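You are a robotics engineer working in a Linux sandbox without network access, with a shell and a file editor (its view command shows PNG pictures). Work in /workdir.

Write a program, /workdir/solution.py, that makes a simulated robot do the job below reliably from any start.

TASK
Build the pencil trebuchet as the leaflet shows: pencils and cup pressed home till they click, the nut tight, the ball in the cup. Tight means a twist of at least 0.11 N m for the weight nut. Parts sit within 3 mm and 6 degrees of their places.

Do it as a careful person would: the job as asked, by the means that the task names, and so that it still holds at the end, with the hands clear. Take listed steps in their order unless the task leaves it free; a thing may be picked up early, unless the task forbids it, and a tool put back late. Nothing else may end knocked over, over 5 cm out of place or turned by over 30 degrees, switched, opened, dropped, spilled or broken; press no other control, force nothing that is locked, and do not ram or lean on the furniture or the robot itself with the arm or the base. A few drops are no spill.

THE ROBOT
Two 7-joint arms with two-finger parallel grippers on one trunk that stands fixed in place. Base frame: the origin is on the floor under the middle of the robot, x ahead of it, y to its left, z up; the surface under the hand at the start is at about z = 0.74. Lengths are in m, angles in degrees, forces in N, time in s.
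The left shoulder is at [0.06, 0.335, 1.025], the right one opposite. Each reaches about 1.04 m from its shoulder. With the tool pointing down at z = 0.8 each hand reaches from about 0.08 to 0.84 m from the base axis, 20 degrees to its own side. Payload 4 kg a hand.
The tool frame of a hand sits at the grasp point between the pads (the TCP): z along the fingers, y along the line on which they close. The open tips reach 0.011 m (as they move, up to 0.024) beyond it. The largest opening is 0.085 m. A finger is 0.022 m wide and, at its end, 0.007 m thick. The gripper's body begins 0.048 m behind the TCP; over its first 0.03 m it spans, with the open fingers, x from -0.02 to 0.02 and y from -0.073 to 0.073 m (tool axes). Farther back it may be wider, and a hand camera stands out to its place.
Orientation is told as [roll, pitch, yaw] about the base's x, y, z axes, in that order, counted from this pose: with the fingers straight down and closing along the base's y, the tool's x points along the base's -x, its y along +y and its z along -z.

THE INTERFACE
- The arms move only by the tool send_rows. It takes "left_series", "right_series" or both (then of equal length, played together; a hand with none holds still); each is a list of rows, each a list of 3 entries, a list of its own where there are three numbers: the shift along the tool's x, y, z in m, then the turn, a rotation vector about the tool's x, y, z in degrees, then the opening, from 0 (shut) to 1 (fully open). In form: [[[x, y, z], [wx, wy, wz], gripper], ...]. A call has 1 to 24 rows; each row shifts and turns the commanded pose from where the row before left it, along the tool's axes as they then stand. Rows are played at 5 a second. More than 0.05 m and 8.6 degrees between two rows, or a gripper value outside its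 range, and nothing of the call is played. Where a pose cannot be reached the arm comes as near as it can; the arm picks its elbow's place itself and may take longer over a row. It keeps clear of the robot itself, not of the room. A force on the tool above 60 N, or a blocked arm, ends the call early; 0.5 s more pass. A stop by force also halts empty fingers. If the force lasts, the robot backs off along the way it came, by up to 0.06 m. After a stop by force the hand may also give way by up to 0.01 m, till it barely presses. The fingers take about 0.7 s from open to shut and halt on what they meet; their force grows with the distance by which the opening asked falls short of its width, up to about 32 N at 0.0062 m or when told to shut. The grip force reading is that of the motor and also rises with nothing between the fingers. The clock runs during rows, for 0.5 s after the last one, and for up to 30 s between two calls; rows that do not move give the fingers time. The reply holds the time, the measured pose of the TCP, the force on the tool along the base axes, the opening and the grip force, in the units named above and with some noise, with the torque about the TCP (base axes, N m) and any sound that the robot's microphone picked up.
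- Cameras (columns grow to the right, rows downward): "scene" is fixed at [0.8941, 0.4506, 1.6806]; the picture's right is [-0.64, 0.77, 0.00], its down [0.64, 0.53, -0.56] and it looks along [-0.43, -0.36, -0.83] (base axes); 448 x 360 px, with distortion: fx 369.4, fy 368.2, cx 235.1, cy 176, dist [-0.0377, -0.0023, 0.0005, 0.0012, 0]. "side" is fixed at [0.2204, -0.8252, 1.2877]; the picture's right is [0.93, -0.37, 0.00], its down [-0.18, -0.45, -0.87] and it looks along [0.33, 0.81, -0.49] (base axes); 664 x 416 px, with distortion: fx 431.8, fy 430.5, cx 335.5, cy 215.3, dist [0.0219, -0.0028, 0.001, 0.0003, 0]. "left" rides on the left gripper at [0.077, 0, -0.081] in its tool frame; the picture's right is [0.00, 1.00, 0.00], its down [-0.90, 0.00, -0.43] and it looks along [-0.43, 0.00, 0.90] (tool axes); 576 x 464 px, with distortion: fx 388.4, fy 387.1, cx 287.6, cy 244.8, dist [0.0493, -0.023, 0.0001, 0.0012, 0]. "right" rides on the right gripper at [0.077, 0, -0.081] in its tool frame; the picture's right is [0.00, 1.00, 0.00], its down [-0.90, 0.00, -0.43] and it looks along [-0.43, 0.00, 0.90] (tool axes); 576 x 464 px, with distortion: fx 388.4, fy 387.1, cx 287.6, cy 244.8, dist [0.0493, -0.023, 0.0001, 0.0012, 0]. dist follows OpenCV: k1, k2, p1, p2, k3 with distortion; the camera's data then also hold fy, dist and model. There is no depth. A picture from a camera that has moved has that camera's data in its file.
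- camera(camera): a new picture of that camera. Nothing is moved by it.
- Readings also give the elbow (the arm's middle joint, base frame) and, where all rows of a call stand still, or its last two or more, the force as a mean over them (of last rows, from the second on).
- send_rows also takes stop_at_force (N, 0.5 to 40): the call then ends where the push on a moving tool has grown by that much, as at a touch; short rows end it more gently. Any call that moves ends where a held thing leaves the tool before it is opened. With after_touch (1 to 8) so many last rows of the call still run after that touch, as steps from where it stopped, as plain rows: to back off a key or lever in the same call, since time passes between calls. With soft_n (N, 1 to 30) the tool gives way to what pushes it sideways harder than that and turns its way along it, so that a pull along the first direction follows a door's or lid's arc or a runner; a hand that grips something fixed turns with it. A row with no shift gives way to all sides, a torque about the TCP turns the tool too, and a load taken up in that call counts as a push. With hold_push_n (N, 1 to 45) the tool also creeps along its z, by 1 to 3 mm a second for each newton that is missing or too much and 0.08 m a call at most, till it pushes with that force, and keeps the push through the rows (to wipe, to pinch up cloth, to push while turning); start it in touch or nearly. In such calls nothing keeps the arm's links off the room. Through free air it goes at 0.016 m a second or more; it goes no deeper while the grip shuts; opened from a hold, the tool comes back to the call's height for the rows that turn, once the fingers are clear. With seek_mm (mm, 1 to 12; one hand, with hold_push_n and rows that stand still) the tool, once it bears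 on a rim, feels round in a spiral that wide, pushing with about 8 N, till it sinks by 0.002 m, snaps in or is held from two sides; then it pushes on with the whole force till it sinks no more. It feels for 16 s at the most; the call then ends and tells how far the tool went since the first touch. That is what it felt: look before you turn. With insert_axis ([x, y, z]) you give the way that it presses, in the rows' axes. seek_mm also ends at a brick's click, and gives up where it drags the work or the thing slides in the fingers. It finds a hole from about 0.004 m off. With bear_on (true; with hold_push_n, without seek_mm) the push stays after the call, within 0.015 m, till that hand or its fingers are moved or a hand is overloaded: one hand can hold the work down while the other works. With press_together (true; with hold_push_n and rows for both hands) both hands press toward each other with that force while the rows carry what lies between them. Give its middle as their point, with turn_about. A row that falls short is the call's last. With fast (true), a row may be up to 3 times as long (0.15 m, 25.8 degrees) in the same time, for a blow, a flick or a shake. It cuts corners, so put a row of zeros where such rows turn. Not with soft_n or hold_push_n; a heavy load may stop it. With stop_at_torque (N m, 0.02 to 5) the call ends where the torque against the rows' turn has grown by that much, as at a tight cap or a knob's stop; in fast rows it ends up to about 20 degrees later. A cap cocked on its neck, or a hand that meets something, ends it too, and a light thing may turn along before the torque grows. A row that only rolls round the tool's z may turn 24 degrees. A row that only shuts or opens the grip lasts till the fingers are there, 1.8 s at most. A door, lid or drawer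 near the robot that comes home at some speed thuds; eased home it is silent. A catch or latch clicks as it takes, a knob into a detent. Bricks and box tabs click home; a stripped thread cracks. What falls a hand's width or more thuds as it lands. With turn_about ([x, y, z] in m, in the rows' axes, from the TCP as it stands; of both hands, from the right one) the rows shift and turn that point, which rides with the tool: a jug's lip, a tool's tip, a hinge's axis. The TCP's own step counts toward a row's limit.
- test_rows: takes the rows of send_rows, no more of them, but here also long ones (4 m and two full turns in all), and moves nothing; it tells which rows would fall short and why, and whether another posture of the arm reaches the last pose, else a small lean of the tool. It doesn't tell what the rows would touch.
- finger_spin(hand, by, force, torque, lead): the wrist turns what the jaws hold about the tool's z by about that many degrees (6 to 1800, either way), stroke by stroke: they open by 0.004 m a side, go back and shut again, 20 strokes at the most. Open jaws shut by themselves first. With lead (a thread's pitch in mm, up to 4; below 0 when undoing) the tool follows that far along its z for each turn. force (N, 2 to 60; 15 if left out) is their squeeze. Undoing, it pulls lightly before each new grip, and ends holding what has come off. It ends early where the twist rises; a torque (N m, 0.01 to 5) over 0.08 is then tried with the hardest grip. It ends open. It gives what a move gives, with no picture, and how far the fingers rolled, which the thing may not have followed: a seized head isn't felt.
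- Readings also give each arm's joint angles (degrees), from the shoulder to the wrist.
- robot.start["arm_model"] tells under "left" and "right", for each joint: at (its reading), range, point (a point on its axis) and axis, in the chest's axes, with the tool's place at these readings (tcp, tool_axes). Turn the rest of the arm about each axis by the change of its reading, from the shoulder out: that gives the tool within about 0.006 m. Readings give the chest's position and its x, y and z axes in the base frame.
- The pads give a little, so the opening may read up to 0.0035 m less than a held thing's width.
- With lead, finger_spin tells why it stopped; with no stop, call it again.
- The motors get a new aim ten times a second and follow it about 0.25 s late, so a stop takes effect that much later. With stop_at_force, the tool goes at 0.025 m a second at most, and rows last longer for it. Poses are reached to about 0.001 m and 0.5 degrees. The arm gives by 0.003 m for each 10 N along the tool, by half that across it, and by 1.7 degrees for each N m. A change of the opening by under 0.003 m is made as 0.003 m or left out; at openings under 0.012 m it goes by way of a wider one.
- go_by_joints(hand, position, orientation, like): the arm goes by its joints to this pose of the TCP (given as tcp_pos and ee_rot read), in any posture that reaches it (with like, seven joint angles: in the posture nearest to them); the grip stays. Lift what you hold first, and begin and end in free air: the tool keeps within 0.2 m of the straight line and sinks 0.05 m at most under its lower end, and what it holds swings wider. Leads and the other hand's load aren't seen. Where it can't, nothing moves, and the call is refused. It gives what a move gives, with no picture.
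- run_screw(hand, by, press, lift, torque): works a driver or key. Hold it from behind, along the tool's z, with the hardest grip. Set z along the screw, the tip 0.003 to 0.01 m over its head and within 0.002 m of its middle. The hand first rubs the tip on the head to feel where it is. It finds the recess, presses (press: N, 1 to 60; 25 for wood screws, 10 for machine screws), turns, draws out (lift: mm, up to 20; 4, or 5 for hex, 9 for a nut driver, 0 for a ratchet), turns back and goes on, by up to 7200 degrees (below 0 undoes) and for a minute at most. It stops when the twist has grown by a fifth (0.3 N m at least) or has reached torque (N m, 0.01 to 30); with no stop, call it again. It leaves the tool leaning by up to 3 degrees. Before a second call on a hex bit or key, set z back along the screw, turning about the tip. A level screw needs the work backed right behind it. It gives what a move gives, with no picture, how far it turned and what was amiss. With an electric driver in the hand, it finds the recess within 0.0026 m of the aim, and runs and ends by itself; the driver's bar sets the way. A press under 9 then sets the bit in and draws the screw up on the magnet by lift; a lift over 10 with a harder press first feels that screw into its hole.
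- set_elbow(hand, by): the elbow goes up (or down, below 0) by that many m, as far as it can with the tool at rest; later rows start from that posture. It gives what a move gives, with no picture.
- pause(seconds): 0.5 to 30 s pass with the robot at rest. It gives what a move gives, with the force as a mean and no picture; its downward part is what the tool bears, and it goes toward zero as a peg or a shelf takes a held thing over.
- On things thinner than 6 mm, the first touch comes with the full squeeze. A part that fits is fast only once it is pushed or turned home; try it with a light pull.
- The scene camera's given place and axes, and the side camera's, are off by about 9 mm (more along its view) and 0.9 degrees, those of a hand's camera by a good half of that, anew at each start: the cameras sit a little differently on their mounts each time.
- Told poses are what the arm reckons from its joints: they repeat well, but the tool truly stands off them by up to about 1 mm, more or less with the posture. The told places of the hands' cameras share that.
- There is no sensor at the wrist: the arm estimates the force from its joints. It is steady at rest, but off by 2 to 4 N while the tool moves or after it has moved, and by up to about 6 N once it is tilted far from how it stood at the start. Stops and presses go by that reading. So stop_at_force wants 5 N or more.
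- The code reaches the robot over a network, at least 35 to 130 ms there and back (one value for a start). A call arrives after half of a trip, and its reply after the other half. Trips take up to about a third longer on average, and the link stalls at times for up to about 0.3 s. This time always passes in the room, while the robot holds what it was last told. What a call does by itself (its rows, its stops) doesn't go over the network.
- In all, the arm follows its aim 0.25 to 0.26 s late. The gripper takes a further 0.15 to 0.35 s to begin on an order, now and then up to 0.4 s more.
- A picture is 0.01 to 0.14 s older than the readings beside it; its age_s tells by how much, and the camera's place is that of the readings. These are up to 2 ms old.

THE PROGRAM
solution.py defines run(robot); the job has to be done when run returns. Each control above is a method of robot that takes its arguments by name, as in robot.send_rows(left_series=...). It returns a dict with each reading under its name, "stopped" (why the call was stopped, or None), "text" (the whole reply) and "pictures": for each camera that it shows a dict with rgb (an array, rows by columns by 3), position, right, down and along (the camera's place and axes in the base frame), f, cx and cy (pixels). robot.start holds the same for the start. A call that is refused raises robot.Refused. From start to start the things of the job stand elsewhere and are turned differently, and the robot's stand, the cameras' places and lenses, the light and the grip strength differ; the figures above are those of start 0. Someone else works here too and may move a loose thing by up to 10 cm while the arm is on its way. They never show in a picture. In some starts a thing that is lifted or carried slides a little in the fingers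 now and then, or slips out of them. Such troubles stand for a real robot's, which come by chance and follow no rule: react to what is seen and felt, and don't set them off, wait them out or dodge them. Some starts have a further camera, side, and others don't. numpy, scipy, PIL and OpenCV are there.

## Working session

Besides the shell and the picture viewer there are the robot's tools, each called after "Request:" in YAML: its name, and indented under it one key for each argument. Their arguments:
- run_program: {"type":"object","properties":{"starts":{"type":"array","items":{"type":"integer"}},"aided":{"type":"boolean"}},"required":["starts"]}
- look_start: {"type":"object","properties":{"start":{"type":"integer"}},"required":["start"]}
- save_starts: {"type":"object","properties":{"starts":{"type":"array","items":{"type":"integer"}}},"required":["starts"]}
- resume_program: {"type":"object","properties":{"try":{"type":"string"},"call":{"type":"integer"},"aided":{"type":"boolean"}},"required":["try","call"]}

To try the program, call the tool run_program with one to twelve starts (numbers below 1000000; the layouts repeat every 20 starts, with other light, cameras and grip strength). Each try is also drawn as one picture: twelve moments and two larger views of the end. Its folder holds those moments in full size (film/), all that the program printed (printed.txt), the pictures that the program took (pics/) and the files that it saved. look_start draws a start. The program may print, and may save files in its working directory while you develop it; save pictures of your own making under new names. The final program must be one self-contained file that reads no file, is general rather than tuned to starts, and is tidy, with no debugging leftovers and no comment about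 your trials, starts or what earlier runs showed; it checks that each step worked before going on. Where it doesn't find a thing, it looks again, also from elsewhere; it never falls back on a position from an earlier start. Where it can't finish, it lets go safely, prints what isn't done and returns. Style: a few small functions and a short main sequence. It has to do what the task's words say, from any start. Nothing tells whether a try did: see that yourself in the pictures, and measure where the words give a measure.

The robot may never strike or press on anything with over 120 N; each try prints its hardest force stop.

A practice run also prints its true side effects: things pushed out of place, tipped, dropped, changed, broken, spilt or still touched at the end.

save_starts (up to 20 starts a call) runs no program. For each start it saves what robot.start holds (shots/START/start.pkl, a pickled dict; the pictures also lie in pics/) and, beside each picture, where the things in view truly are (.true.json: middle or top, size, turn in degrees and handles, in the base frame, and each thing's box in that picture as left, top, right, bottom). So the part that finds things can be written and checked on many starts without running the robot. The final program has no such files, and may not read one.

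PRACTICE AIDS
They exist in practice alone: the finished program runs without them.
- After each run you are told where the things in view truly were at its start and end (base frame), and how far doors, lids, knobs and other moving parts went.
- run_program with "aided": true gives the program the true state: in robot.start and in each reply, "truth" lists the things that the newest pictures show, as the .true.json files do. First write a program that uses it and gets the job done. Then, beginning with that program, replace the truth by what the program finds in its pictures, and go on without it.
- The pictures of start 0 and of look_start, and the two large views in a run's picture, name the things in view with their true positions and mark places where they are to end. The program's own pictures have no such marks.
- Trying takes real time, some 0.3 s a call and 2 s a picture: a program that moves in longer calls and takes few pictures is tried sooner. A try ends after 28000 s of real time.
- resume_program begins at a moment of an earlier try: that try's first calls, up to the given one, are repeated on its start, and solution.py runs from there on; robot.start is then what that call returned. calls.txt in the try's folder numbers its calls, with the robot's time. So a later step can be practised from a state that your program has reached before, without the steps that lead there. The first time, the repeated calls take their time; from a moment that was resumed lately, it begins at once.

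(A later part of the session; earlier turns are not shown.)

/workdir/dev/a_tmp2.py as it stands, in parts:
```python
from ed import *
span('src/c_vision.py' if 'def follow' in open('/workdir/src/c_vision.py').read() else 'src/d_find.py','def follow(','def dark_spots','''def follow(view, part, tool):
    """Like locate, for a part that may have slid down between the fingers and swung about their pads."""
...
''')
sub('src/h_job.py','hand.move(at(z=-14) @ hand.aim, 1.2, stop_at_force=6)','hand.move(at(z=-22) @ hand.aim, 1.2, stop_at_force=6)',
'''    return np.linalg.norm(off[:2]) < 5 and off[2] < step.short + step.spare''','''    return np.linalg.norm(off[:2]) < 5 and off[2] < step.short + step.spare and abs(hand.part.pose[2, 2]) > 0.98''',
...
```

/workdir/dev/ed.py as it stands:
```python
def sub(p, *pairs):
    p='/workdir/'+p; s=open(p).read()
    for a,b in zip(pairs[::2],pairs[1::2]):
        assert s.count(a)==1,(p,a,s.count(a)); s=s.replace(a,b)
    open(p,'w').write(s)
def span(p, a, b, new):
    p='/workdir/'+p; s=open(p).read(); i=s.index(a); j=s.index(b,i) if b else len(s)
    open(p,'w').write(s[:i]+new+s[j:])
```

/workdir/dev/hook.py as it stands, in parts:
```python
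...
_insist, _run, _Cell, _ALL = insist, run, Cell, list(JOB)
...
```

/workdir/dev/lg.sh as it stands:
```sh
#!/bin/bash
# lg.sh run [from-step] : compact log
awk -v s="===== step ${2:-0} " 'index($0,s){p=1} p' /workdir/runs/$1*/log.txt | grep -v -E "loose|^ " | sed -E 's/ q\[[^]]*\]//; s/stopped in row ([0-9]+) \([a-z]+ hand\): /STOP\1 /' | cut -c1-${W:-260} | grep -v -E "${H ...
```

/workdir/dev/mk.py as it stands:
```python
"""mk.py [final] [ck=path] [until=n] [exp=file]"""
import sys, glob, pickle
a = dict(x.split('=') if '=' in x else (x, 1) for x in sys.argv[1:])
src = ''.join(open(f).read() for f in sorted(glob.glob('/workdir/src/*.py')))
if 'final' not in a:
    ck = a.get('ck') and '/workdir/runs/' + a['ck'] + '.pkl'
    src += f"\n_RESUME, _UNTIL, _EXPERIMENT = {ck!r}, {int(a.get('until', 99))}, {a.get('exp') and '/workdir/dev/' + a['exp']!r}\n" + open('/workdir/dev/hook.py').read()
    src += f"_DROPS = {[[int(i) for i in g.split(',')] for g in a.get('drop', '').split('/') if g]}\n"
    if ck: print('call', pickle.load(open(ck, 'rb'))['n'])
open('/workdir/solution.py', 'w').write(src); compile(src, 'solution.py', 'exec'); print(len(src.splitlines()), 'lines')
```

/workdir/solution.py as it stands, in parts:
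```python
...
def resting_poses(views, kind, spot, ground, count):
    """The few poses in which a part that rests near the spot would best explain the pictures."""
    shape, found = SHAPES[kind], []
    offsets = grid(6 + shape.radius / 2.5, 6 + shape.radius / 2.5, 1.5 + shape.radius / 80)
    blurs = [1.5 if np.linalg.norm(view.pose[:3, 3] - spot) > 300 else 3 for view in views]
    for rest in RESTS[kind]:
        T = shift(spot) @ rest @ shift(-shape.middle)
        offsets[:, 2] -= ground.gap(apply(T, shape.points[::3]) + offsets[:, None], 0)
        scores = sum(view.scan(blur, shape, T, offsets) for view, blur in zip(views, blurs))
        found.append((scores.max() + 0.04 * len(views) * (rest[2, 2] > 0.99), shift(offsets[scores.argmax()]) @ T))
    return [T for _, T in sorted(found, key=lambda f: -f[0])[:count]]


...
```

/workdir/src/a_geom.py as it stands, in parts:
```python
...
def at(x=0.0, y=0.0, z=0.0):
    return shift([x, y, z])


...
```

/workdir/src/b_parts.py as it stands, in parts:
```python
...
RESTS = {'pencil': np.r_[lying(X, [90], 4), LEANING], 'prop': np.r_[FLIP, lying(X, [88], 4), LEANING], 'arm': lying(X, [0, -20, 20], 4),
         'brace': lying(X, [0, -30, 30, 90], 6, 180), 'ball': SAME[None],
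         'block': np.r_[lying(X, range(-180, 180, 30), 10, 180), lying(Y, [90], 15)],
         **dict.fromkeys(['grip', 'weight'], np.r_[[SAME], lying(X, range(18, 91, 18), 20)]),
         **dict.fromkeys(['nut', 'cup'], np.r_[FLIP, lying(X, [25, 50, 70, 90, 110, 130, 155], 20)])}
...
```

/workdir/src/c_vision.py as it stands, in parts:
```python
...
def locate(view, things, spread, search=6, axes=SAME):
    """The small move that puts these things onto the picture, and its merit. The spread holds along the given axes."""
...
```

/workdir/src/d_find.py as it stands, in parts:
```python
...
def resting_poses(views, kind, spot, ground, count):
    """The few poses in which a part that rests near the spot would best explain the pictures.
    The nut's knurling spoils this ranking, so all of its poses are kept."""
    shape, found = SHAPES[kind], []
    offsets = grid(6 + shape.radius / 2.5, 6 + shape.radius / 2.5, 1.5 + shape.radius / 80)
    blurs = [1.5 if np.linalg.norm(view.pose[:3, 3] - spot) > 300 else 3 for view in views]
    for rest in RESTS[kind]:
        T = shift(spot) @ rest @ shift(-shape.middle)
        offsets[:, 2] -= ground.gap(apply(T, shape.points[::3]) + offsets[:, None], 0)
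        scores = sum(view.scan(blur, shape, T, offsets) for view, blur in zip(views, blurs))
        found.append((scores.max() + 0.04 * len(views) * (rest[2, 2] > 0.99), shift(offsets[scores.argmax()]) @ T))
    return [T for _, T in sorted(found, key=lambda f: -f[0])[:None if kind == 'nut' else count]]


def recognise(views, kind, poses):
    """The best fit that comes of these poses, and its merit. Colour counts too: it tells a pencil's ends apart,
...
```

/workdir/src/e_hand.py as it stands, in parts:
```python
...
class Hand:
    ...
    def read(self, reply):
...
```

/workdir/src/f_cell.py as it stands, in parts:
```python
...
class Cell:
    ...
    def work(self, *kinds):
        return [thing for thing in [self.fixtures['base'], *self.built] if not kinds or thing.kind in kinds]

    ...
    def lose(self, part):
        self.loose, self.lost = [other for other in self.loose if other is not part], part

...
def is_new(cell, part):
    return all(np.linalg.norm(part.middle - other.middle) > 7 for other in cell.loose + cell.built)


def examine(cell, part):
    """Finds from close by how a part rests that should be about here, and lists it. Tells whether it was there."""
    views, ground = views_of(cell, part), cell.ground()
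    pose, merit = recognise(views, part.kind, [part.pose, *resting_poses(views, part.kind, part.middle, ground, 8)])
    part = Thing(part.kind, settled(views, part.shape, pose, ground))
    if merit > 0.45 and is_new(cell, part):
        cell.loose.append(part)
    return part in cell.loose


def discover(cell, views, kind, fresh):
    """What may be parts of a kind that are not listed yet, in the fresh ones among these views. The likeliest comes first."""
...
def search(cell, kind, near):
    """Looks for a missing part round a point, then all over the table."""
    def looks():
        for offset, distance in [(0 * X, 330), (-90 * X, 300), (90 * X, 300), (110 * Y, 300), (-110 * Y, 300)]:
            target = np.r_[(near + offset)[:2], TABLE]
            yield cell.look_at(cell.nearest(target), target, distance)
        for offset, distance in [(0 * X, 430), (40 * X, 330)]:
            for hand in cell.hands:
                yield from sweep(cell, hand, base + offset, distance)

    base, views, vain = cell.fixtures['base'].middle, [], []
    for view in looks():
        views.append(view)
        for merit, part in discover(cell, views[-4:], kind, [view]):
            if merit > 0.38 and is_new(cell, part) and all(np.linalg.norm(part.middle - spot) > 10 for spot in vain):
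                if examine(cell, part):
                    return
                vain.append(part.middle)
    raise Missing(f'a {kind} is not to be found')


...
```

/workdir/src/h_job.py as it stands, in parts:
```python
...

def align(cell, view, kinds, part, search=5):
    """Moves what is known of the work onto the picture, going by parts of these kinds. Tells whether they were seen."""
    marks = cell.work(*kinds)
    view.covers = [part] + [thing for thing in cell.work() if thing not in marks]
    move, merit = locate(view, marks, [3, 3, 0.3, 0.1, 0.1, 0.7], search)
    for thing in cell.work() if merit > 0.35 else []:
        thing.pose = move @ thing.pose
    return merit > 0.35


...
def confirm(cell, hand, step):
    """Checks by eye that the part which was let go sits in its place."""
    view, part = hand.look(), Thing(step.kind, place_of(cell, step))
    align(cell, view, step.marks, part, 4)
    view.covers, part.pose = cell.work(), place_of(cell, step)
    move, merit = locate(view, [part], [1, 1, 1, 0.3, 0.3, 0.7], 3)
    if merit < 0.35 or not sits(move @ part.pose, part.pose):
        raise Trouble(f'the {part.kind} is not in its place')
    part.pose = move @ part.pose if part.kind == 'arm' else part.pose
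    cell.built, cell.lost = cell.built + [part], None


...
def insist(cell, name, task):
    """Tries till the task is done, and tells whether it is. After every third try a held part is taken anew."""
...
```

```bash
cd /workdir/dev; python3 - <<'E'
from ed import *
import os
os.chdir('/workdir')
sub('src/d_find.py','''would best explain the pictures.
    The nut's knurling spoils this ranking, so all of its poses are kept."""''','''would best explain the pictures."""''',
"[:None if kind == 'nut' else count]]","[:count]]")
sub('src/f_cell.py','''    pose, merit = recognise(views, part.kind, [part.pose, *resting_poses(views, part.kind, part.middle, ground, 8)])
''','''    count = len(RESTS['nut']) if part.kind == 'nut' else 8  # its knurling misleads the ranking
    pose, merit = recognise(views, part.kind, [part.pose, *resting_poses(views, part.kind, part.middle, ground, count)])
''',
'''"""Looks for a missing part round a point, then all over the table."""''','''"""Looks for a missing part round a point, then all over the table, and last at whatever was in doubt."""''',
'''    base, views, vain = cell.fixtures['base'].middle, [], []
    for view in looks():
        views.append(view)
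        for merit, part in discover(cell, views[-4:], kind, [view]):
            if merit > 0.38 and is_new(cell, part) and all(np.linalg.norm(part.middle - spot) > 10 for spot in vain):
                if examine(cell, part):
                    return
                vain.append(part.middle)
''','''    def sightings():
        views, doubtful = [], []
        for view in looks():
            views.append(view)
            found = discover(cell, views[-4:], kind, [view])
            yield from (part for merit, part in found if merit > 0.38)
            doubtful += [(merit, part) for merit, part in found if 0.2 < merit <= 0.38]
        yield from (part for _, part in sorted(doubtful, key=lambda f: -f[0])[:5])

    base, vain = cell.fixtures['base'].middle, []
    for part in sightings():
        if is_new(cell, part) and all(np.linalg.norm(part.middle - spot) > 10 for spot in vain):
            if examine(cell, part):
                return
            vain.append(part.middle)
''')
E
cat > e_nut.py <<'E'
def experiment(cell):
    _st['n'] = 840
    for h in cell.hands:
        h.read(h.robot.start); h.aim = h.pose; h.opening = h.width
    p = [p for p in cell.loose if p.kind == 'nut'][0]; cell.lose(p); p.pose = at(629, -21, 840)
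    for name, task in _ALL[18:]:
        if not insist(cell, name, task): break
    insist(cell, 'clear', clear_hands)
E
python3 mk.py ck=051_start21816/ck17 exp=e_nut.py
for r in 21200 21715 22019 21301; do echo "== $r"; grep -B9 -A1 -E "TROUBLE" ../runs/051_start$r/log.txt | sed -E 's/ q\[[^]]*\]//' | cut -c1-170 | head -24; done
```

```text
call 806
1682 lines
== 21200
[143] send l1 [480.9 62.7 930.4] r[-0.3 1.1 -163.5] F[-3. 0.2 18.9] w7.1 g39.4 | 
[144] send l1 [481.7 62.7 930.2] r[-0.3 1.1 -163.5] F[-3.1 1.5 20.8] w7.1 g39.3 | 
[145] send l1 [481.3 62.9 930.2] r[-0.2 1.2 -163.5] F[-3.2 1.5 22.8] w7.1 g39.6 | 
[146] send l1 [481.4 63. 930.1] r[-0.2 1.3 -163.5] F[-3.2 1.5 24.2] w7.1 g40.0 | 
[147] send l1 [481.6 63.3 927.8] r[-0.2 1.3 -163.5] F[-3.1 2.1 21.4] w7.1 g38.8 | 
[148] send l1 [482.5 63. 926.9] r[-0.3 1.3 -163.5] F[-2.5 1.1 21.4] w7.1 g39.6 | 
[149] send l1 [482.3 63. 925.5] r[-0.3 1.4 -163.5] F[-2.6 1.5 22.5] w7.1 g39.6 | 
[150] send l1 [482.2 62.9 925. ] r[-0.3 1.4 -163.5] F[-2.5 1.5 22.7] w7.1 g39.6 | 
[151] send l1 [482.7 63.1 924. ] r[-0.2 1.4 -163.4] F[-2.9 1.9 23.7] w7.1 g39.5 | 
[151] TROUBLE the pencil did not click
[152] send l1 [482.7 63.2 923.9] r[-0.3 1.3 -163.4] F[-2.7 -1.9 0. ] w16.7 g0.1 | 
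== 21715
[903] send r4 [463.6 -47.5 1014.6] r[0.1 0. 121.1] F[0.3 -0.2 1.4] w9.9 g0.0 | 
[904] send r19 force=6 [464.1 -47.4 1006.7] r[0.1 0. 121.1] F[0.1 0.2 1.3] w9.9 g0.1 | stopped in row 12 (right hand): ; 
[905] send r9 [464.4 -47.3 1006.5] r[-0.3 -0.1 121.1] F[-1.1 -0.6 16.4] w10.6 g0.5 | 
[906] send r5 [464.9 -47.1 1006.5] r[-0.4 -0.1 121.2] F[-2.1 -1.4 24.3] w10.6 g0.9 | 
[908] send l4 [465. 200.6 993.4] r[-0.3 0. 78. ] F[0.1 1. -0.4] w29.0 g21.1 [465. -47.1 1006.5] r[-0.4 -0.1 121.2] F[-2. -1.4 24.5] w10.6 g1.0 | 
[910] follow 0910_l cup 1 merit 0.79 at [464.8 200.7 972.1] d [-0. 0. -0.1] rot [-0.1 0.1 0. ] 
[910] locate 0910_l arm 1 merit 0.09 at [461.7 54.7 955.8] d [0.6 -1.1 0. ] rot [0. 0. 0.1] 
[912] send l7 [416.8 86.5 1093.8] r[-0.7 30.6 90.4] F[-0.3 2.2 -2.3] w29.0 g20.5 [465.2 -47.1 1006.4] r[-0.4 -0.1 121.2] F[-1.7 -1.3 24.4] w10.6 g0.4 | 
[916] send l4 [432.4 81.7 1084.9] r[-15.7 30.4 90.2] F[-1.5 1.7 0.5] w29.0 g21.0 [465.3 -47.1 1006.4] r[-0.4 -0.1 121.2] F[-1.4 -1.3 24.5] w10.6 g1.2 | 
[918] TROUBLE the place for the cup was not to be seen
[919] send l1 [432.4 81.7 1084.7] r[-15.6 30.4 90.3] F[-1.4 1.7 0.5] w29.0 g20.4 [465.4 -47.1 1006.4] r[-0.5 -0.1 121.2] F[-1.3 -1.2 24.3] w10.6 g0.7 | 
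== 22019
[270] send r24 [294.1 84.9 855.6] r[0. -0.1 -152.8] F[-0.6 0.5 0.3] w46.4 g0.0 | 
[271] send r3 [278.3 126.8 839.2] r[-0.1 -0.2 -150.4] F[0.3 1.6 1. ] w46.0 g0.1 | 
[273] locate 0273_r grip 1 merit 0.87 at [280.2 127.7 757. ] d [-0. 0.3 -0. ] rot [-0. 0. -0.1] 
[274] send r5 [278.1 127.2 819.6] r[-0.1 -0.1 -150.5] F[0.2 0. 1.5] w24.0 g0.0 | 
[275] send r4 [280.6 127.2 819.8] r[-0.1 -0.1 -150.5] F[1. 0. 1.9] w24.4 g0.1 | 
[276] send r4 [279.7 127.3 819.1] r[-0.1 -0.1 -150.5] F[0.7 -0.2 1.5] w24.0 g0.0 | 
[277] send r4 [281.1 127.7 819.8] r[-0.1 -0.1 -150.5] F[-0.5 0.8 0.6] w24.4 g0.1 | 
[278] send r9 force=8 [280.7 127.6 784.6] r[-0.1 -0.1 -150.5] F[-1.3 0.1 1.2] w24.0 g0.1 | 
[279] send r1 [280.8 127.6 784.7] r[-0.1 -0.1 -150.5] F[-1.6 0.1 1.3] w14.3 g0.2 | stopped in row 1 (right hand): the held thing left the tool; the commanded pose is now 
[279] TROUBLE a part slipped in the fingers
[280] send r1 [280.8 127.6 784.7] r[-0.1 -0.1 -150.5] F[-1.6 0.5 1.3] w15.2 g3.4 | 
--
[385] examine grip True [317.8 383.1 766. ] z-axis [-0.1 0. 100. ] 
[387] send l21 [331.7 389.3 847.5] r[0. -14.7 -167.5] F[0. -0.4 -1.4] w46.4 g0.0 | 
[389] locate 0389_l grip 1 merit 0.79 at [318.3 383. 765.9] d [0.5 -0.1 -0. ] rot [0. -0. -0.1] 
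[390] send l5 [326.9 387.9 828.3] r[0. -14.7 -167.6] F[-0.3 -0.4 -0.1] w24.0 g0.0 | 
[391] send l4 [328.5 385. 829.4] r[0. -14.7 -167.6] F[1.2 -0.2 -0.8] w24.0 g0.0 | 
[392] send l4 [328.9 385.5 829. ] r[0. -14.7 -167.7] F[0.5 -0.5 -1. ] w24.0 g0.0 | 
[393] send l4 [328. 385.3 829.3] r[0. -14.7 -167.6] F[0.3 -0.3 -0.8] w24.0 g0.1 | 
[394] send l9 force=8 [319.3 383.6 795.3] r[0. -14.7 -167.6] F[0.2 0. 0.1] w24.0 g0.1 | 
[395] send l1 [319.3 383.7 795.6] r[-0.1 -14.7 -167.6] F[0.1 -0.1 0.1] w14.7 g1.5 | stopped in row 1 (left hand): the held thing left the tool; the commanded pose is now 
[395] TROUBLE a part slipped in the fingers
[396] send l1 [319.3 383.7 795.6] r[-0.1 -14.7 -167.6] F[0.2 0. 0. ] w15.2 g2.4 | 
--
== 21301
[66] set_ hand=right by=0.1 [515.9 -17.5 822.8] r[-15.1 -0.2 -74.7] F[-0.1 0. 0.5] w85.3 g0.0 | right hand out of reach, approached as far as the arm can: row 1
[70] send r9 [519.8 -58.2 883.3] r[0. 30. -60.2] F[-0.2 0.9 -0.5] w85.3 g0.1 | 
[71] set_ hand=right by=0.1 [520.2 -57.9 883.4] r[0. 30. -60.2] F[-0.2 0.8 0.1] w85.3 g0.1 | right hand out of reach, approached as far as the arm can: row 1
[75] send r12 [479.2 -12.7 822.8] r[15. -0.3 -119.9] F[-0.1 0.9 -0.1] w85.3 g0.1 | 
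[76] set_ hand=right by=0.1 [479.3 -12.8 822.9] r[15. -0.2 -119.9] F[-0.4 1.1 0.8] w85.3 g0.0 | right hand out of reach, approached as far as the arm can: row 1
[80] send r14 [516.9 9.7 885.8] r[15.3 10.1 150.1] F[-0.1 2. 0. ] w85.3 g0.1 | 
[81] set_ hand=right by=0.1 [517.4 9.6 886.6] r[15.2 10.1 150.2] F[0.2 1.4 0.6] w85.3 g0.1 | right hand out of reach, approached as far as the arm can: row 1
[85] send r6 [462.5 0.8 813.7] r[0.4 30. 150.3] F[-0.4 1.2 -0.4] w85.3 g0.1 | 
[86] set_ hand=right by=0.1 [462.9 1. 813.9] r[0.3 30. 150.3] F[-0.6 0.2 0.2] w85.3 g0.1 | right hand out of reach, approached as far as the arm can: row 1
[88] TROUBLE the views of the base's holes do not agree
[89] send l1 [470. 400. 1071.] r[-0.2 0.3 -179.8] F[1.2 1.8 1.3] w85.3 g0.0 | 
--
[450] ===== step 7 fit the grip cpu 92
[452] send l20 [600.2 299.5 815.5] r[14.4 0.2 -165.4] F[0.9 1.8 2.1] w25.2 g0.1 | 
[453] send l1 [599.6 299.1 815.8] r[14.4 0.3 -165.1] F[-0.4 -0.4 0.9] w84.8 g0.0 | 
[457] send l20 [616.2 278.5 815.5] r[14.4 0.8 59.6] F[-1.2 1.5 -0.1] w84.8 g0.1 | 
[458] set_ hand=left by=0.1 [616.8 278.6 816.5] r[14.3 0.7 59.7] F[-0.2 0. 1.3] w84.8 g0.1 | left hand out of reach, approached as far as the arm can: row 1
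[462] send l10 [615.9 293.5 816.1] r[14.7 0.3 119.7] F[0.8 1.1 1.3] w84.8 g0.0 | 
[464] examine grip True [608.6 285.9 747.9] z-axis [100. 1.8 -0.1] 
[465] send l9 [616.1 293.4 1072. ] r[14.6 0.4 119.6] F[1.8 0.3 0.9] w46.0 g0.0 | 
[466] go_b hand=left ition=[0.47, 0.4, 1.07] ation=[0, 0, 180] like=[25, 17, 25, 85, -8, 80, 0] [469.7 400.1 1070.4] r[-0.1 0.1 -180. ] F[0.1 -1. 0.2] w46.0 g0.0 | 
[466] TROUBLE the left arm has no way to where it should go
[468] send l15 [609.3 271.1 828.9] r[-0.2 7. -89.1] F[-1.3 1.9 -0.4] w64.0 g0.1 | 
--
```

Request:
resume_program:
  try: "051_start21816"
  call: 840

```text
start 21816: the program ran to its end; ended at 2126 s after 427 calls; force stops 0; side effects: none; picture: runs/052_start21816/film.png
truly, at the start (base frame, m): trebuchet base middle [0.534, 0.075, 0.751], turned -94.0 degrees; pencil grip middle [0.521, 0.22, 0.755], turned -112.0 degrees; pencil grip middle [0.701, 0.438, 0.757], turned -57.0 degrees; pencil grip middle [0.413, 0.179, 0.757], turned -160.0 degrees; pencil grip middle [0.335, 0.338, 0.757], turned 71.0 degrees; cross brace middle [0.488, 0.378, 0.762], turned 0.0 degrees; bearing block middle [0.677, 0.273, 0.759], turned -97.0 degrees; cross brace middle [0.433, 0.378, 0.762], turned 0.0 degrees; bearing block middle [0.663, 0.196, 0.759], turned 154.0 degrees; red prop middle [0.61, -0.273, 0.835], turned -90.0 degrees; throwing arm middle [0.496, -0.143, 0.79], turned 0.0 degrees; steel weight middle [0.369, 0.055, 0.744], turned -72.0 degrees; steel weight middle [0.331, -0.097, 0.744], turned 14.0 degrees; steel weight middle [0.456, -0.186, 0.753], turned 85.0 degrees; cork ball middle [0.384, -0.237, 0.76], turned -38.0 degrees; green pencil middle [0.615, 0.426, 0.838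], turned -90.0 degrees
truly, at the end (base frame, m): trebuchet base middle [0.533, 0.075, 0.751], turned -94.0 degrees; pencil grip middle [0.573, 0.048, 0.779], turned -163.0 degrees; pencil grip middle [0.577, 0.097, 0.779], turned -33.0 degrees; pencil grip middle [0.493, 0.101, 0.779], turned -160.0 degrees; pencil grip middle [0.49, 0.053, 0.779], turned 99.0 degrees; cross brace middle [0.535, 0.099, 0.801], turned 87.0 degrees; bearing block middle [0.491, 0.078, 0.923], turned -93.0 degrees; cross brace middle [0.532, 0.051, 0.801], turned 86.0 degrees; bearing block middle [0.575, 0.073, 0.923], turned 87.0 degrees; red prop middle [0.529, 0.005, 0.841], turned -62.0 degrees; throwing arm middle [0.535, 0.109, 0.956], turned -93.0 degrees; steel weight middle [0.529, 0.006, 0.955], turned -78.0 degrees; steel weight middle [0.529, 0.006, 0.964], turned 45.0 degrees; steel weight middle [0.529, 0.006, 0.946], turned 107.0 degrees; cork ball middle [0.541, 0.222, 0.955], turned -123.0 degrees; green pencil middle [0.574, 0.048, 0.834], turned -123.0 degrees
While trying to fit the cup: the place for the cup was not to be seen.
step 21 calls 1267 t 2125.4 cpu 84
```

```bash
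cd /workdir/dev; W=170 ./lg.sh 052_start21816 17 | grep -v -E "set_|send" | head -50; echo; grep -A28 "locate 0910_l arm" ../runs/051_start21715/log.txt | grep -v send | cut -c1-170; python3 - <<'E'
import cv2,numpy as np,re,glob
l=open('../runs/052_start21816/log.txt').read()
t=[m[1] for m in re.finditer(r'locate (\d+_.) arm 1 merit (\S+)',l) if float(m[2])<.35][0]
a=cv2.imread('../runs/051_start21715/o0910_l.jpg'); b=cv2.imread(f'../runs/052_start21816/o{t}.jpg')
cv2.imwrite('/tmp/m.png',cv2.resize(np.hstack([a,b]),None,fx=.7,fy=.7,interpolation=cv2.INTER_AREA))
E
```

```text
[840] ===== step 17 fit the nut cpu 1
[853] examine nut False [678.3 -33.5 746.6] z-axis [-1.3 6.9 99.8] 
[880] examine nut False [729.2 -60.2 783.3] z-axis [99.2 -0.2 12.8] 
[936] examine nut False [733.2 3.9 777.2] z-axis [-98.8 0.1 -15.6] 
[958] examine nut True [631. -34. 752.9] z-axis [-96.3 -27.1 -0. ] 
[962] locate 0962_r nut 1 merit 0.60 at [631.1 -33.8 752.9] d [0.1 0.1 -0. ] rot [-0. 0. -0.2] 
[995] examine nut True [621.9 -127.2 761.6] z-axis [1.1 -100. 0.3] 
[1000] locate 1000_r nut 1 merit 0.71 at [621.8 -127.4 761.5] d [-0.1 -0.2 -0. ] rot [0. 0. -1.] 
[1033] examine nut True [620.4 -127.3 755.6] z-axis [-0. 0.1 100. ] 
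[1038] locate 1038_r nut 1 merit 0.71 at [620. -127.3 755.6] d [-0.4 0. 0. ] rot [0. 0. -0.3] 
[1049] follow 1049_r nut 1 merit 0.64 at [530.5 7.1 1014.2] d [-0.5 0.1 -0.2] rot [-0.8 -1.1 0. ] 
[1049] locate 1049_r arm 1 merit 0.73 at [535.8 108.1 955.6] d [-0.9 -0.2 0. ] rot [0. 0. 0.3] 
[1061] fing hand=right by=540 force=15 orque=0.15 lead=0.8 [527.9 5.1 995.8] r[0.1 -0.3 147.4] F[1.8 1.5 -4.3] w38.0 g0.0 | fingers rolled: 540.0 / strokes: 5
[1066] fing hand=right by=540 force=15 orque=0.15 lead=0.8 [530.4 4.6 995.8] r[0.3 -0.3 147.4] F[-0.9 1.1 -2.8] w38.0 g0.0 | fingers rolled: 540.0 / strokes: 5
[1071] fing hand=right by=540 force=15 orque=0.15 lead=0.8 [529.3 4.4 995.7] r[0.2 -0.5 147.6] F[2.3 0.6 -2.8] w38.0 g0.0 | fingers rolled: 540.0 / strokes: 5
[1073] fing hand=right by=540 force=15 orque=0.15 lead=0.8 [529.5 5. 996. ] r[0.8 0.1 148.2] F[1.5 2.2 -2.4] w38.0 g0.1 | fingers rolled: 540.0 / strokes: 5
[1078] fing hand=right by=540 force=15 orque=0.15 lead=0.8 [528.8 4.9 996.7] r[-0.1 0.1 124.9] F[2.2 0.4 -2.9] w38.0 g0.2 | fingers rolled: 18.0 / strokes: 2 / stopped: t
[1082] fing hand=right by=540 force=15 orque=0.15 lead=0.8 [529. 4.3 996.7] r[-0.1 0.1 116.2] F[0.7 0.9 -3.8] w38.0 g0.2 | fingers rolled: 2.0 / strokes: 2 / stopped: the
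[1087] locate 1087_r arm 1 merit 0.67 at [533.1 108.5 955.6] d [-2.7 0.4 0. ] rot [0. 0. 0.9] 
[1087] locate 1087_r nut 1 merit 0.67 at [528.7 4.6 975.4] d [0.1 -0.2 0.4] rot [0. 0. 0.] 
[1087] ===== step 18 fit the cup cpu 68
[1092] locate 1092_r cup 1 merit 0.59 at [729.4 -300.4 750.2] d [-0.2 -0.4 0. ] rot [0. 0. 0.] 
[1124] examine cup True [380.2 -46.4 750.1] z-axis [-0. -0.1 100. ] 
[1132] locate 1132_l cup 1 merit 0.85 at [381.2 -46.7 750.1] d [1. -0.3 -0. ] rot [0. 0. -0.1] 
[1143] follow 1143_l cup 1 merit 0.64 at [514.1 238.8 971. ] d [-0. 0. -0.2] rot [0.1 0.1 0. ] 
[1143] locate 1143_l arm 1 merit 0.79 at [534. 109. 955.6] d [0.9 0.5 -0. ] rot [-0. 0. -0.2] 
[1150] locate 1150_r nut 1 merit 0.59 at [528.5 5.1 975.1] d [-0.5 -0.1 0. ] rot [-0. -0. 0.] 
[1161] follow 1161_l cup 1 merit 0.63 at [515.8 239.5 971.7] d [-0.4 0.3 0.2] rot [-0.3 -0.3 0. ] 
[1161] locate 1161_l arm 1 merit 0.17 at [537.4 109.3 955.6] d [3.4 0.3 0. ] rot [0. -0. 0.3] 
[1169] TROUBLE the place for the cup was not to be seen
[1180] follow 1180_l cup 1 merit 0.64 at [521.3 238.3 971.1] d [0. -0. 0.] rot [-0.1 -0. 0. ] 
[1180] locate 1180_l arm 1 merit 0.77 at [537.6 109.4 955.6] d [0.7 1.3 -0. ] rot [-0. 0. -0.4] 
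[1188] locate 1188_r nut 1 merit 0.61 at [530.3 5.8 975.1] d [0.3 0.1 0. ] rot [-0. -0. 0.] 
[1199] follow 1199_l cup 1 merit 0.66 at [522.3 240.1 971.6] d [0. 0. -0.] rot [-0.1 -0.1 0. ] 
[1199] locate 1199_l arm 1 merit 0.77 at [538. 110.1 955.6] d [0.4 0.7 -0. ] rot [0. 0. 0.2] 
[1217] locate 1217_l arm 1 merit 0.88 at [537.3 109.1 955.6] d [-0.8 -1. 0. ] rot [0. -0. 0.6] 
[1217] locate 1217_l cup 1 merit 0.62 at [543.2 224.3 944.7] d [-0.2 0.1 -0.3] rot [0. 0. -0.] 
[1217] ===== step 19 fit the ball cpu 81
[1224] locate 1224_r ball 1 merit 0.89 at [384.2 -236.9 760.4] d [-0.5 -0.2 0. ] rot [-0. 0. 0.] 
[1236] follow 1236_r ball 1 merit 0.86 at [518. 210.6 979.7] d [-0.5 -0.4 -1.6] rot [-0.1 0.2 0. ] 
[1236] locate 1236_r cup 1 merit 0.80 at [542.3 223.7 945.1] d [-1.1 -0.5 0. ] rot [-0. -0. 0.] 
[1244] locate 1244_r cup 1 merit 0.45 at [543.4 224. 945. ] d [1. 0.3 -0. ] rot [0. -0. -0.] 
[1244] locate 1244_r ball 1 merit 0.53 at [541.9 220.6 955. ] d [-1.5 -3.3 0. ] rot [0. 0. -0.] 
[1244] ===== step 20 centre the arm cpu 83
[1252] locate 1252_l block 2 merit 0.71 at [534.2 75.3 922.3] d [-0.8 -0.2 0.1] rot [0. -0. -0.2] 
[1252] locate 1252_l arm 1 merit 0.64 at [537.7 109.3 955.9] d [1.5 0.3 -0.1] rot [0. -0. 0.2] 
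[1265] locate 1265_l block 2 merit 0.74 at [534.1 75.2 922.2] d [-0.1 -0.1 -0.1] rot [-0. -0. 0.1] 
[1265] locate 1265_l arm 1 merit 0.65 at [535.9 109.2 955.7] d [-0.2 0.3 -0.1] rot [0. -0. 0.1] 
[1265] ===== step 21 clear cpu 84

[910] locate 0910_l arm 1 merit 0.09 at [461.7 54.7 955.8] d [0.6 -1.1 0. ] rot [0. 0. 0.1] 
[918] TROUBLE the place for the cup was not to be seen
[929] follow 0929_l cup 1 merit 0.76 at [474. 201.1 972.4] d [-0. 0. -0.1] rot [0.1 0. 0. ] 
[929] locate 0929_l arm 1 merit 0.67 at [466.7 56.4 955.9] d [0.7 -0.1 0. ] rot [0. 0. 0.2] 
[936] locate 0936_r nut 1 merit 0.62 at [465.6 -47.3 975.6] d [-1.9 -0.1 0. ] rot [-0. -0. -0.2] 
[947] follow 0947_l cup 1 merit 0.76 at [473.3 201.1 972.1] d [0. 0. -0.] rot [-0.1 0.1 0. ] 
[947] locate 0947_l arm 1 merit 0.65 at [465.1 57.2 955.9] d [-1.6 0.8 0. ] rot [0. 0. 0.1] 
```

View /tmp/m.png

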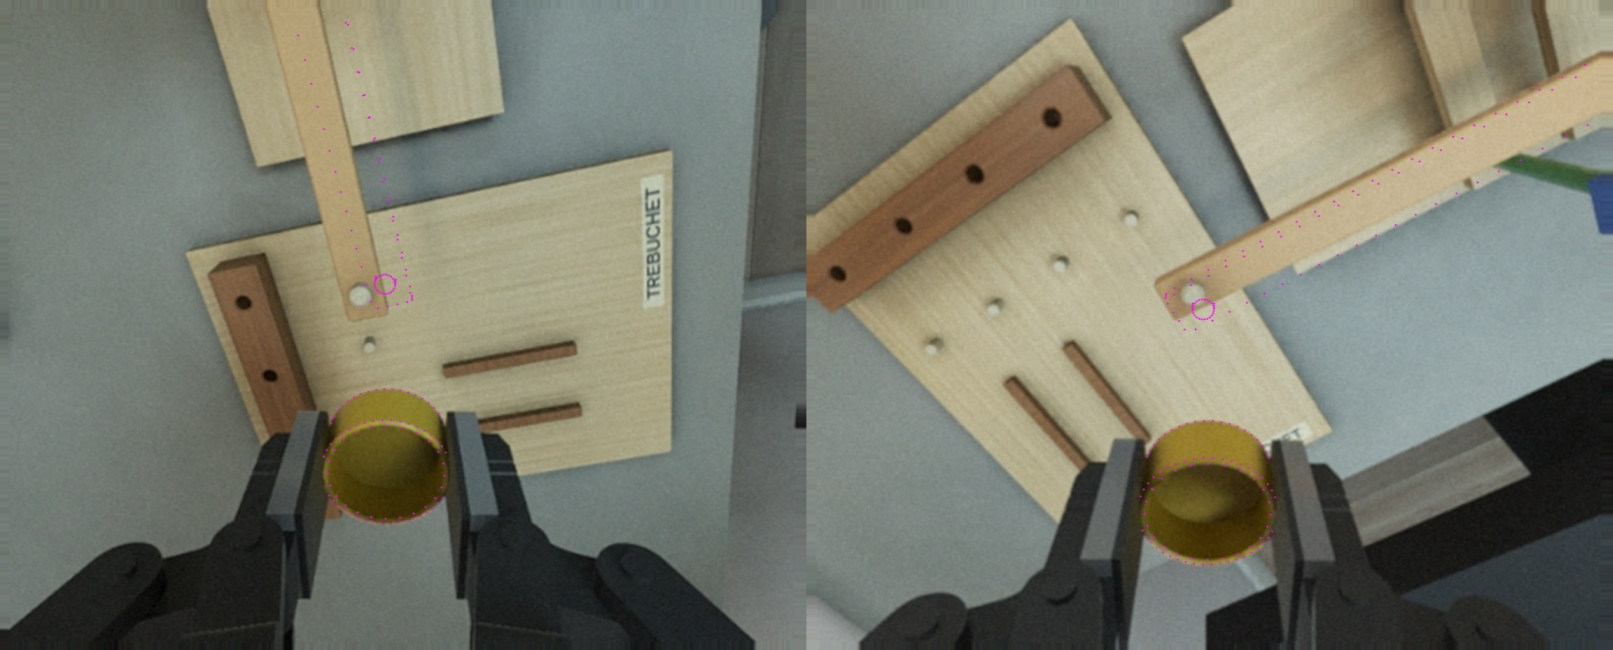

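```bash
cd /workdir/dev; grep -A32 "locate 0[89][0-9][0-9]_l arm" ../runs/051_start21715/log.txt | sed -n 1,22p | sed -E 's/ q\[[^]]*\]//' | cut -c1-200; cat > ../solution.py <<'E'
import numpy as np
def show(robot, tag):
    r = robot.camera(camera='scene')
    print(tag, [(t['name'], t['centre'], t.get('yaw'), t.get('tilt')) for t in r['truth'] if any(k in t['name'] for k in ('arm', 'block', 'prop', 'weight', 'nut'))])
def run(robot):
    show(robot, 'pressed')
    robot.send_rows(right_series=[[[0, 0, -0.003], [0, 0, 0], 10 / 85]] * 8)
    show(robot, 'free')
E
```

```text
[890] locate 0890_l arm 1 merit 0.67 at [461.1 55.8 955.8] d [-0.7 -0.2 0. ] rot [0. 0. 0.] 
[891] send l7 [460. 173.2 973.9] r[-0.3 0.4 77.8] F[-0.2 2.2 0.4] w29.7 g16.4 | 
[892] send l4 [458.8 170.7 973. ] r[-0.3 0. 77.9] F[-0.3 2.5 1.1] w29.7 g16.3 | 
[893] send l4 [459.6 170.7 973.9] r[-0.3 0. 77.9] F[-1.3 1.8 0.4] w29.7 g16.6 | 
[894] send l4 [458.8 170.8 974.5] r[-0.3 0. 77.9] F[-0.1 1. 0.7] w29.7 g16.1 | 
[896] send r17 [461.3 -47. 1039.9] r[0.1 0.1 121. ] F[2.6 -0.3 0. ] w9.9 g0.0 | 
[897] set_ hand=right by=0.1 [461.5 -47.6 1040.6] r[0. 0. 121.1] F[1. 0.5 -0.6] w9.9 g0.0 | right hand out of reach, approached as far as the arm can: row 1
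[899] locate 0899_r nut 1 merit 0.64 at [463.9 -47.7 975.3] d [0.9 0.2 0. ] rot [-0. -0. -0.1] 
[900] send r5 [462.3 -47.7 1015.3] r[0.1 0. 121.1] F[3. 0.4 1.9] w9.9 g0.0 | 
[901] send r4 [464. -47. 1014.6] r[0.1 0. 121.1] F[2.7 -0.6 1.2] w9.9 g0.0 | 
[902] send r4 [464. -48.1 1014.8] r[0.1 0. 121.1] F[2.1 -0.7 1.2] w9.9 g0.0 | 
[903] send r4 [463.6 -47.5 1014.6] r[0.1 0. 121.1] F[0.3 -0.2 1.4] w9.9 g0.0 | 
[904] send r19 force=6 [464.1 -47.4 1006.7] r[0.1 0. 121.1] F[0.1 0.2 1.3] w9.9 g0.1 | stopped in row 12 (right hand): ; 
[905] send r9 [464.4 -47.3 1006.5] r[-0.3 -0.1 121.1] F[-1.1 -0.6 16.4] w10.6 g0.5 | 
[906] send r5 [464.9 -47.1 1006.5] r[-0.4 -0.1 121.2] F[-2.1 -1.4 24.3] w10.6 g0.9 | 
[908] send l4 [465. 200.6 993.4] r[-0.3 0. 78. ] F[0.1 1. -0.4] w29.0 g21.1 [465. -47.1 1006.5] r[-0.4 -0.1 121.2] F[-2. -1.4 24.5] w10.6 g1.0 | 
[910] follow 0910_l cup 1 merit 0.79 at [464.8 200.7 972.1] d [-0. 0. -0.1] rot [-0.1 0.1 0. ] 
[910] locate 0910_l arm 1 merit 0.09 at [461.7 54.7 955.8] d [0.6 -1.1 0. ] rot [0. 0. 0.1] 
[912] send l7 [416.8 86.5 1093.8] r[-0.7 30.6 90.4] F[-0.3 2.2 -2.3] w29.0 g20.5 [465.2 -47.1 1006.4] r[-0.4 -0.1 121.2] F[-1.7 -1.3 24.4] w10.6 g0.4 | 
[916] send l4 [432.4 81.7 1084.9] r[-15.7 30.4 90.2] F[-1.5 1.7 0.5] w29.0 g21.0 [465.3 -47.1 1006.4] r[-0.4 -0.1 121.2] F[-1.4 -1.3 24.5] w10.6 g1.2 | 
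[918] TROUBLE the place for the cup was not to be seen
[919] send l1 [432.4 81.7 1084.7] r[-15.6 30.4 90.3] F[-1.4 1.7 0.5] w29.0 g20.4 [465.4 -47.1 1006.4] r[-0.5 -0.1 121.2] F[-1.3 -1.2 24.3] w10.6 g0.7 | 
```

Request:
resume_program:
  try: "051_start21715"
  call: 910
  aided: true

```text
start 21715: the program ran to its end; ended at 1593 s after 3 calls; force stops 0; side effects: tb cup is still touched; picture: runs/053_start21715/film.png
truly, at the start (base frame, m): trebuchet base middle [0.465, 0.022, 0.751], turned -90.0 degrees; pencil grip middle [0.638, 0.207, 0.757], turned -143.0 degrees; pencil grip middle [0.377, 0.49, 0.757], turned 127.0 degrees; pencil grip middle [0.319, 0.161, 0.757], turned 74.0 degrees; pencil grip middle [0.576, -0.012, 0.757], turned 40.0 degrees; cross brace middle [0.438, 0.328, 0.762], turned 0.0 degrees; bearing block middle [0.46, 0.199, 0.768], turned 100.0 degrees; cross brace middle [0.383, 0.328, 0.762], turned 0.0 degrees; bearing block middle [0.312, -0.003, 0.759], turned 169.0 degrees; red prop middle [0.56, -0.318, 0.835], turned -89.0 degrees; throwing arm middle [0.445, -0.189, 0.79], turned 1.0 degrees; steel weight middle [0.33, -0.06, 0.744], turned 32.0 degrees; steel weight middle [0.572, -0.458, 0.744], turned 13.0 degrees; steel weight middle [0.294, -0.313, 0.751], turned -99.0 degrees; cork ball middle [0.34, -0.392, 0.751], turned -100.0 degrees; green pencil middle [0.565, 0.376, 0.838], turned -90.0 degrees
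truly, at the end (base frame, m): trebuchet base middle [0.465, 0.022, 0.751], turned -90.0 degrees; pencil grip middle [0.423, 0.046, 0.779], turned 177.0 degrees; pencil grip middle [0.423, -0.002, 0.779], turned 47.0 degrees; pencil grip middle [0.507, -0.002, 0.779], turned 79.0 degrees; pencil grip middle [0.507, 0.046, 0.779], turned 55.0 degrees; cross brace middle [0.466, -0.001, 0.801], turned 90.0 degrees; bearing block middle [0.508, 0.022, 0.923], turned 89.0 degrees; cross brace middle [0.465, 0.047, 0.801], turned 90.0 degrees; bearing block middle [0.424, 0.023, 0.923], turned 90.0 degrees; red prop middle [0.466, -0.047, 0.841], turned -61.0 degrees; throwing arm middle [0.466, 0.057, 0.955], turned -91.0 degrees; steel weight middle [0.465, -0.048, 0.946], turned 46.0 degrees; steel weight middle [0.465, -0.048, 0.955], turned 68.0 degrees; steel weight middle [0.464, -0.048, 0.964], turned 175.0 degrees; cork ball middle [0.34, -0.392, 0.751], turned -100.0 degrees; green pencil middle [0.507, -0.002, 0.834], turned -134.0 degrees
pressed [('bearing block', [0.508, 0.022, 0.923], 90.0, 0), ('bearing block', [0.424, 0.023, 0.922], 90.0, 0), ('red prop', [0.466, -0.047, 0.841], -61.0, 0), ('throwing arm', [0.466, 0.057, 0.956], -91.0, 0), ('steel weight', [0.465, -0.047, 0.946], 46.0, 0), ('steel weight', [0.465, -0.047, 0.955], 68.0, 0), ('steel weight', [0.465, -0.047, 0.964], 175.0, 0)]
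free [('bearing block', [0.508, 0.022, 0.923], 89.0, 0), ('bearing block', [0.424, 0.023, 0.923], 90.0, 0), ('red prop', [0.466, -0.047, 0.841], -61.0, 0), ('throwing arm', [0.466, 0.057, 0.955], -91.0, 0), ('steel weight', [0.465, -0.048, 0.946], 46.0, 0), ('steel weight', [0.465, -0.048, 0.955], 68.0, 0), ('steel weight', [0.464, -0.048, 0.964], 175.0, 0)]
```

```bash
cd /workdir/dev; python3 - <<'E'
from ed import *
import os
os.chdir('/workdir')
sub('src/h_job.py','def align(cell, view, kinds, part, search=5):','def align(cell, view, kinds, part):',
'''    move, merit = locate(view, marks, [3, 3, 0.3, 0.1, 0.1, 0.7], search)
    for thing in cell.work() if merit > 0.35 else []:
        thing.pose = move @ thing.pose
    return merit > 0.35
''','''    for reach, least in [(5, 0.35), (12, 0.45)]:
        move, merit = locate(view, marks, [3, 3, 0.3, 0.1, 0.1, 0.7], reach)
        if merit > least:
            for thing in cell.work():
                thing.pose = move @ thing.pose
            return True
    return False
''','align(cell, view, step.marks, part, 4)','align(cell, view, step.marks, part)')
E
sed -n '/^\[12[0-9]\] follow/,/step 1 /p' ../runs/051_start21200/log.txt | sed -E 's/ q\[[^]]*\]//' | cut -c1-150 | awk 'NR<=22 || /examine|locate|follow|snap|TROUBLE/'; echo; grep -B14 -A22 "missed the nut" ../runs/051_start22019/log.txt | sed -E 's/ q\[[^]]*\]//' | cut -c1-170 | grep -v set_; grep -E "examine|TROUBLE" ../runs/051_start22019/log.txt | tail -8
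```

```text
[925] send r4 [588.5 -72.5 803. ] r[0.5 0. -150. ] F[0.1 -0.8 0. ] w34.1 g0.1 | 
[926] send r9 force=8 [588.5 -72.8 769.1] r[0.5 0. -150.1] F[1.2 -0.1 1.5] w34.1 g0.1 | 
[927] send r1 [588.6 -72.8 769.3] r[0.5 0. -150.1] F[1. 0.1 1.5] w0.0 g19.9 | 
[928] send r1 [588.6 -72.8 769.3] r[0.5 0. -150.1] F[0.9 -0.2 1.5] w0.0 g19.4 | 
[929] send r1 [588.6 -72.8 769.3] r[0.5 0. -150. ] F[0.9 -0.1 1.3] w34.1 g0.1 | 
[930] send r1 [588.6 -72.7 769.3] r[0.5 0. -150.1] F[1. -0.1 1.3] w34.1 g0.0 | 
[931] send r1 [588.6 -72.8 769.3] r[0.5 0. -150.1] F[1. 0. 1.5] w0.0 g20.8 | 
[932] send r1 [588.6 -72.8 769.3] r[0.5 0. -150.1] F[1.1 0. 1.4] w0.0 g20.6 | 
[933] send r1 [588.6 -72.8 769.3] r[0.5 0. -150.1] F[1.1 -0.1 1.6] w34.1 g0.0 | 
[934] send r1 [588.6 -72.8 769.3] r[0.5 0. -150.1] F[1. 0.1 1.5] w34.1 g0.0 | 
[935] send r1 [588.6 -72.8 769.3] r[0.5 0. -150.1] F[1. 0. 1.3] w0.0 g21.1 | 
[936] send r1 [588.6 -72.8 769.3] r[0.5 0. -150.1] F[1.2 0.1 1.4] w0.0 g21.4 | 
[937] send r1 [588.6 -72.8 769.3] r[0.5 0. -150.1] F[1.2 -0.1 1.5] w34.1 g0.0 | 
[938] send r1 [588.6 -72.8 769.3] r[0.5 0. -150.1] F[1.1 -0.1 1.4] w34.1 g0.1 | 
[938] TROUBLE the fingers missed the nut
[939] send r1 [588.6 -72.8 769.3] r[0.5 0. -150.1] F[0.9 -0.2 1.5] w44.0 g0.1 | 
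[940] send r1 [588.6 -72.8 769.3] r[0.5 0. -150.1] F[1. -0.1 1.3] w44.0 g0.1 | 
[941] send r4 [588.1 -72.3 814.1] r[0.5 0. -150. ] F[-1.4 1. -0.2] w44.0 g0.0 | 
[943] send r7 [587.6 -90.9 820. ] r[-15.1 -0.2 179.9] F[-1.4 1.5 1.6] w44.0 g0.1 | 
[944] send r1 [587.8 -91.6 819.9] r[-15.1 -0.2 180. ] F[-1.4 0.7 1.6] w84.7 g0.0 | 
[948] send r12 [588.9 -59.6 820.6] r[-0.2 -10.3 -105.1] F[0.1 -0.3 3.8] w84.7 g0.0 | 
[952] send r24 [576.4 -95.3 817.7] r[-5.5 -16.8 76.3] F[-0.1 1. 2.8] w84.7 g0.0 | 
[953] send r3 [574.7 -97.8 816.9] r[-0.5 -19.9 59.9] F[-0.3 1.2 0.9] w84.7 g0.0 | 
[956] examine nut False [588.5 -71.5 746.8] z-axis [-0.1 0.1 100. ] 
[958] send r18 [545.2 -46.4 959.9] r[0.1 30.1 150.3] F[-1.4 0.1 0.2] w84.7 g0.1 | 
[963] send r13 [607.5 -4.5 817.4] r[-14.9 0. 119.8] F[-1.6 0.5 1.6] w84.7 g0.1 | 
[967] send r16 [607.6 21.1 815.9] r[15.1 -0.4 -135.2] F[0.2 0.2 -0.2] w84.7 g0.1 | 
[971] send r9 [623.3 -12.4 817.2] r[-14.9 -0.2 179.9] F[-0.9 1.6 1.1] w84.7 g0.0 | 
[973] examine nut True [622.9 5.3 746.8] z-axis [-0.1 -0.1 100. ] 
[975] send r22 [467.5 -401.2 1040.1] r[0.2 0.2 179.9] F[-0.4 0.5 1.5] w84.7 g0.1 | 
[977] send l22 [624.2 3.4 820.8] r[-0.2 0.1 -150.2] F[0.6 -0.4 -2. ] w56.1 g0.2 | 
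[979] locate 0979_l nut 1 merit 0.69 at [622.9 4.7 746.8] d [-0. -0.6 -0. ] rot [0. -0. -0.] 
[980] send l5 [624.3 3.3 800.9] r[-0.2 0. -150.2] F[0.5 0.5 -1.9] w34.1 g0.2 | 
[981] send l5 [623.3 5. 803.4] r[-0.2 0.1 -150.2] F[0.6 0.3 -3. ] w34.1 g0.1 | 
[982] send l4 [622.9 4.3 803.7] r[-0.2 0. -150.2] F[0.1 -1.4 -1. ] w34.1 g0.0 | 
[877] examine weight True [293.8 -277.4 750.9] z-axis [-40.6 -0.2 91.4] 
[917] examine nut True [588.7 -71.6 746.8] z-axis [-0.1 0.1 100. ] 
[938] TROUBLE the fingers missed the nut
[956] examine nut False [588.5 -71.5 746.8] z-axis [-0.1 0.1 100. ] 
[973] examine nut True [622.9 5.3 746.8] z-axis [-0.1 -0.1 100. ] 
[1037] examine cup True [428.5 -349.5 759. ] z-axis [0.1 0. 100. ] 
[1074] examine cup True [310.2 -57. 750. ] z-axis [0.2 -0.1 100. ] 
[1145] examine ball True [638.7 -236.2 750.9] z-axis [-0.1 0.1 100. ] 
```

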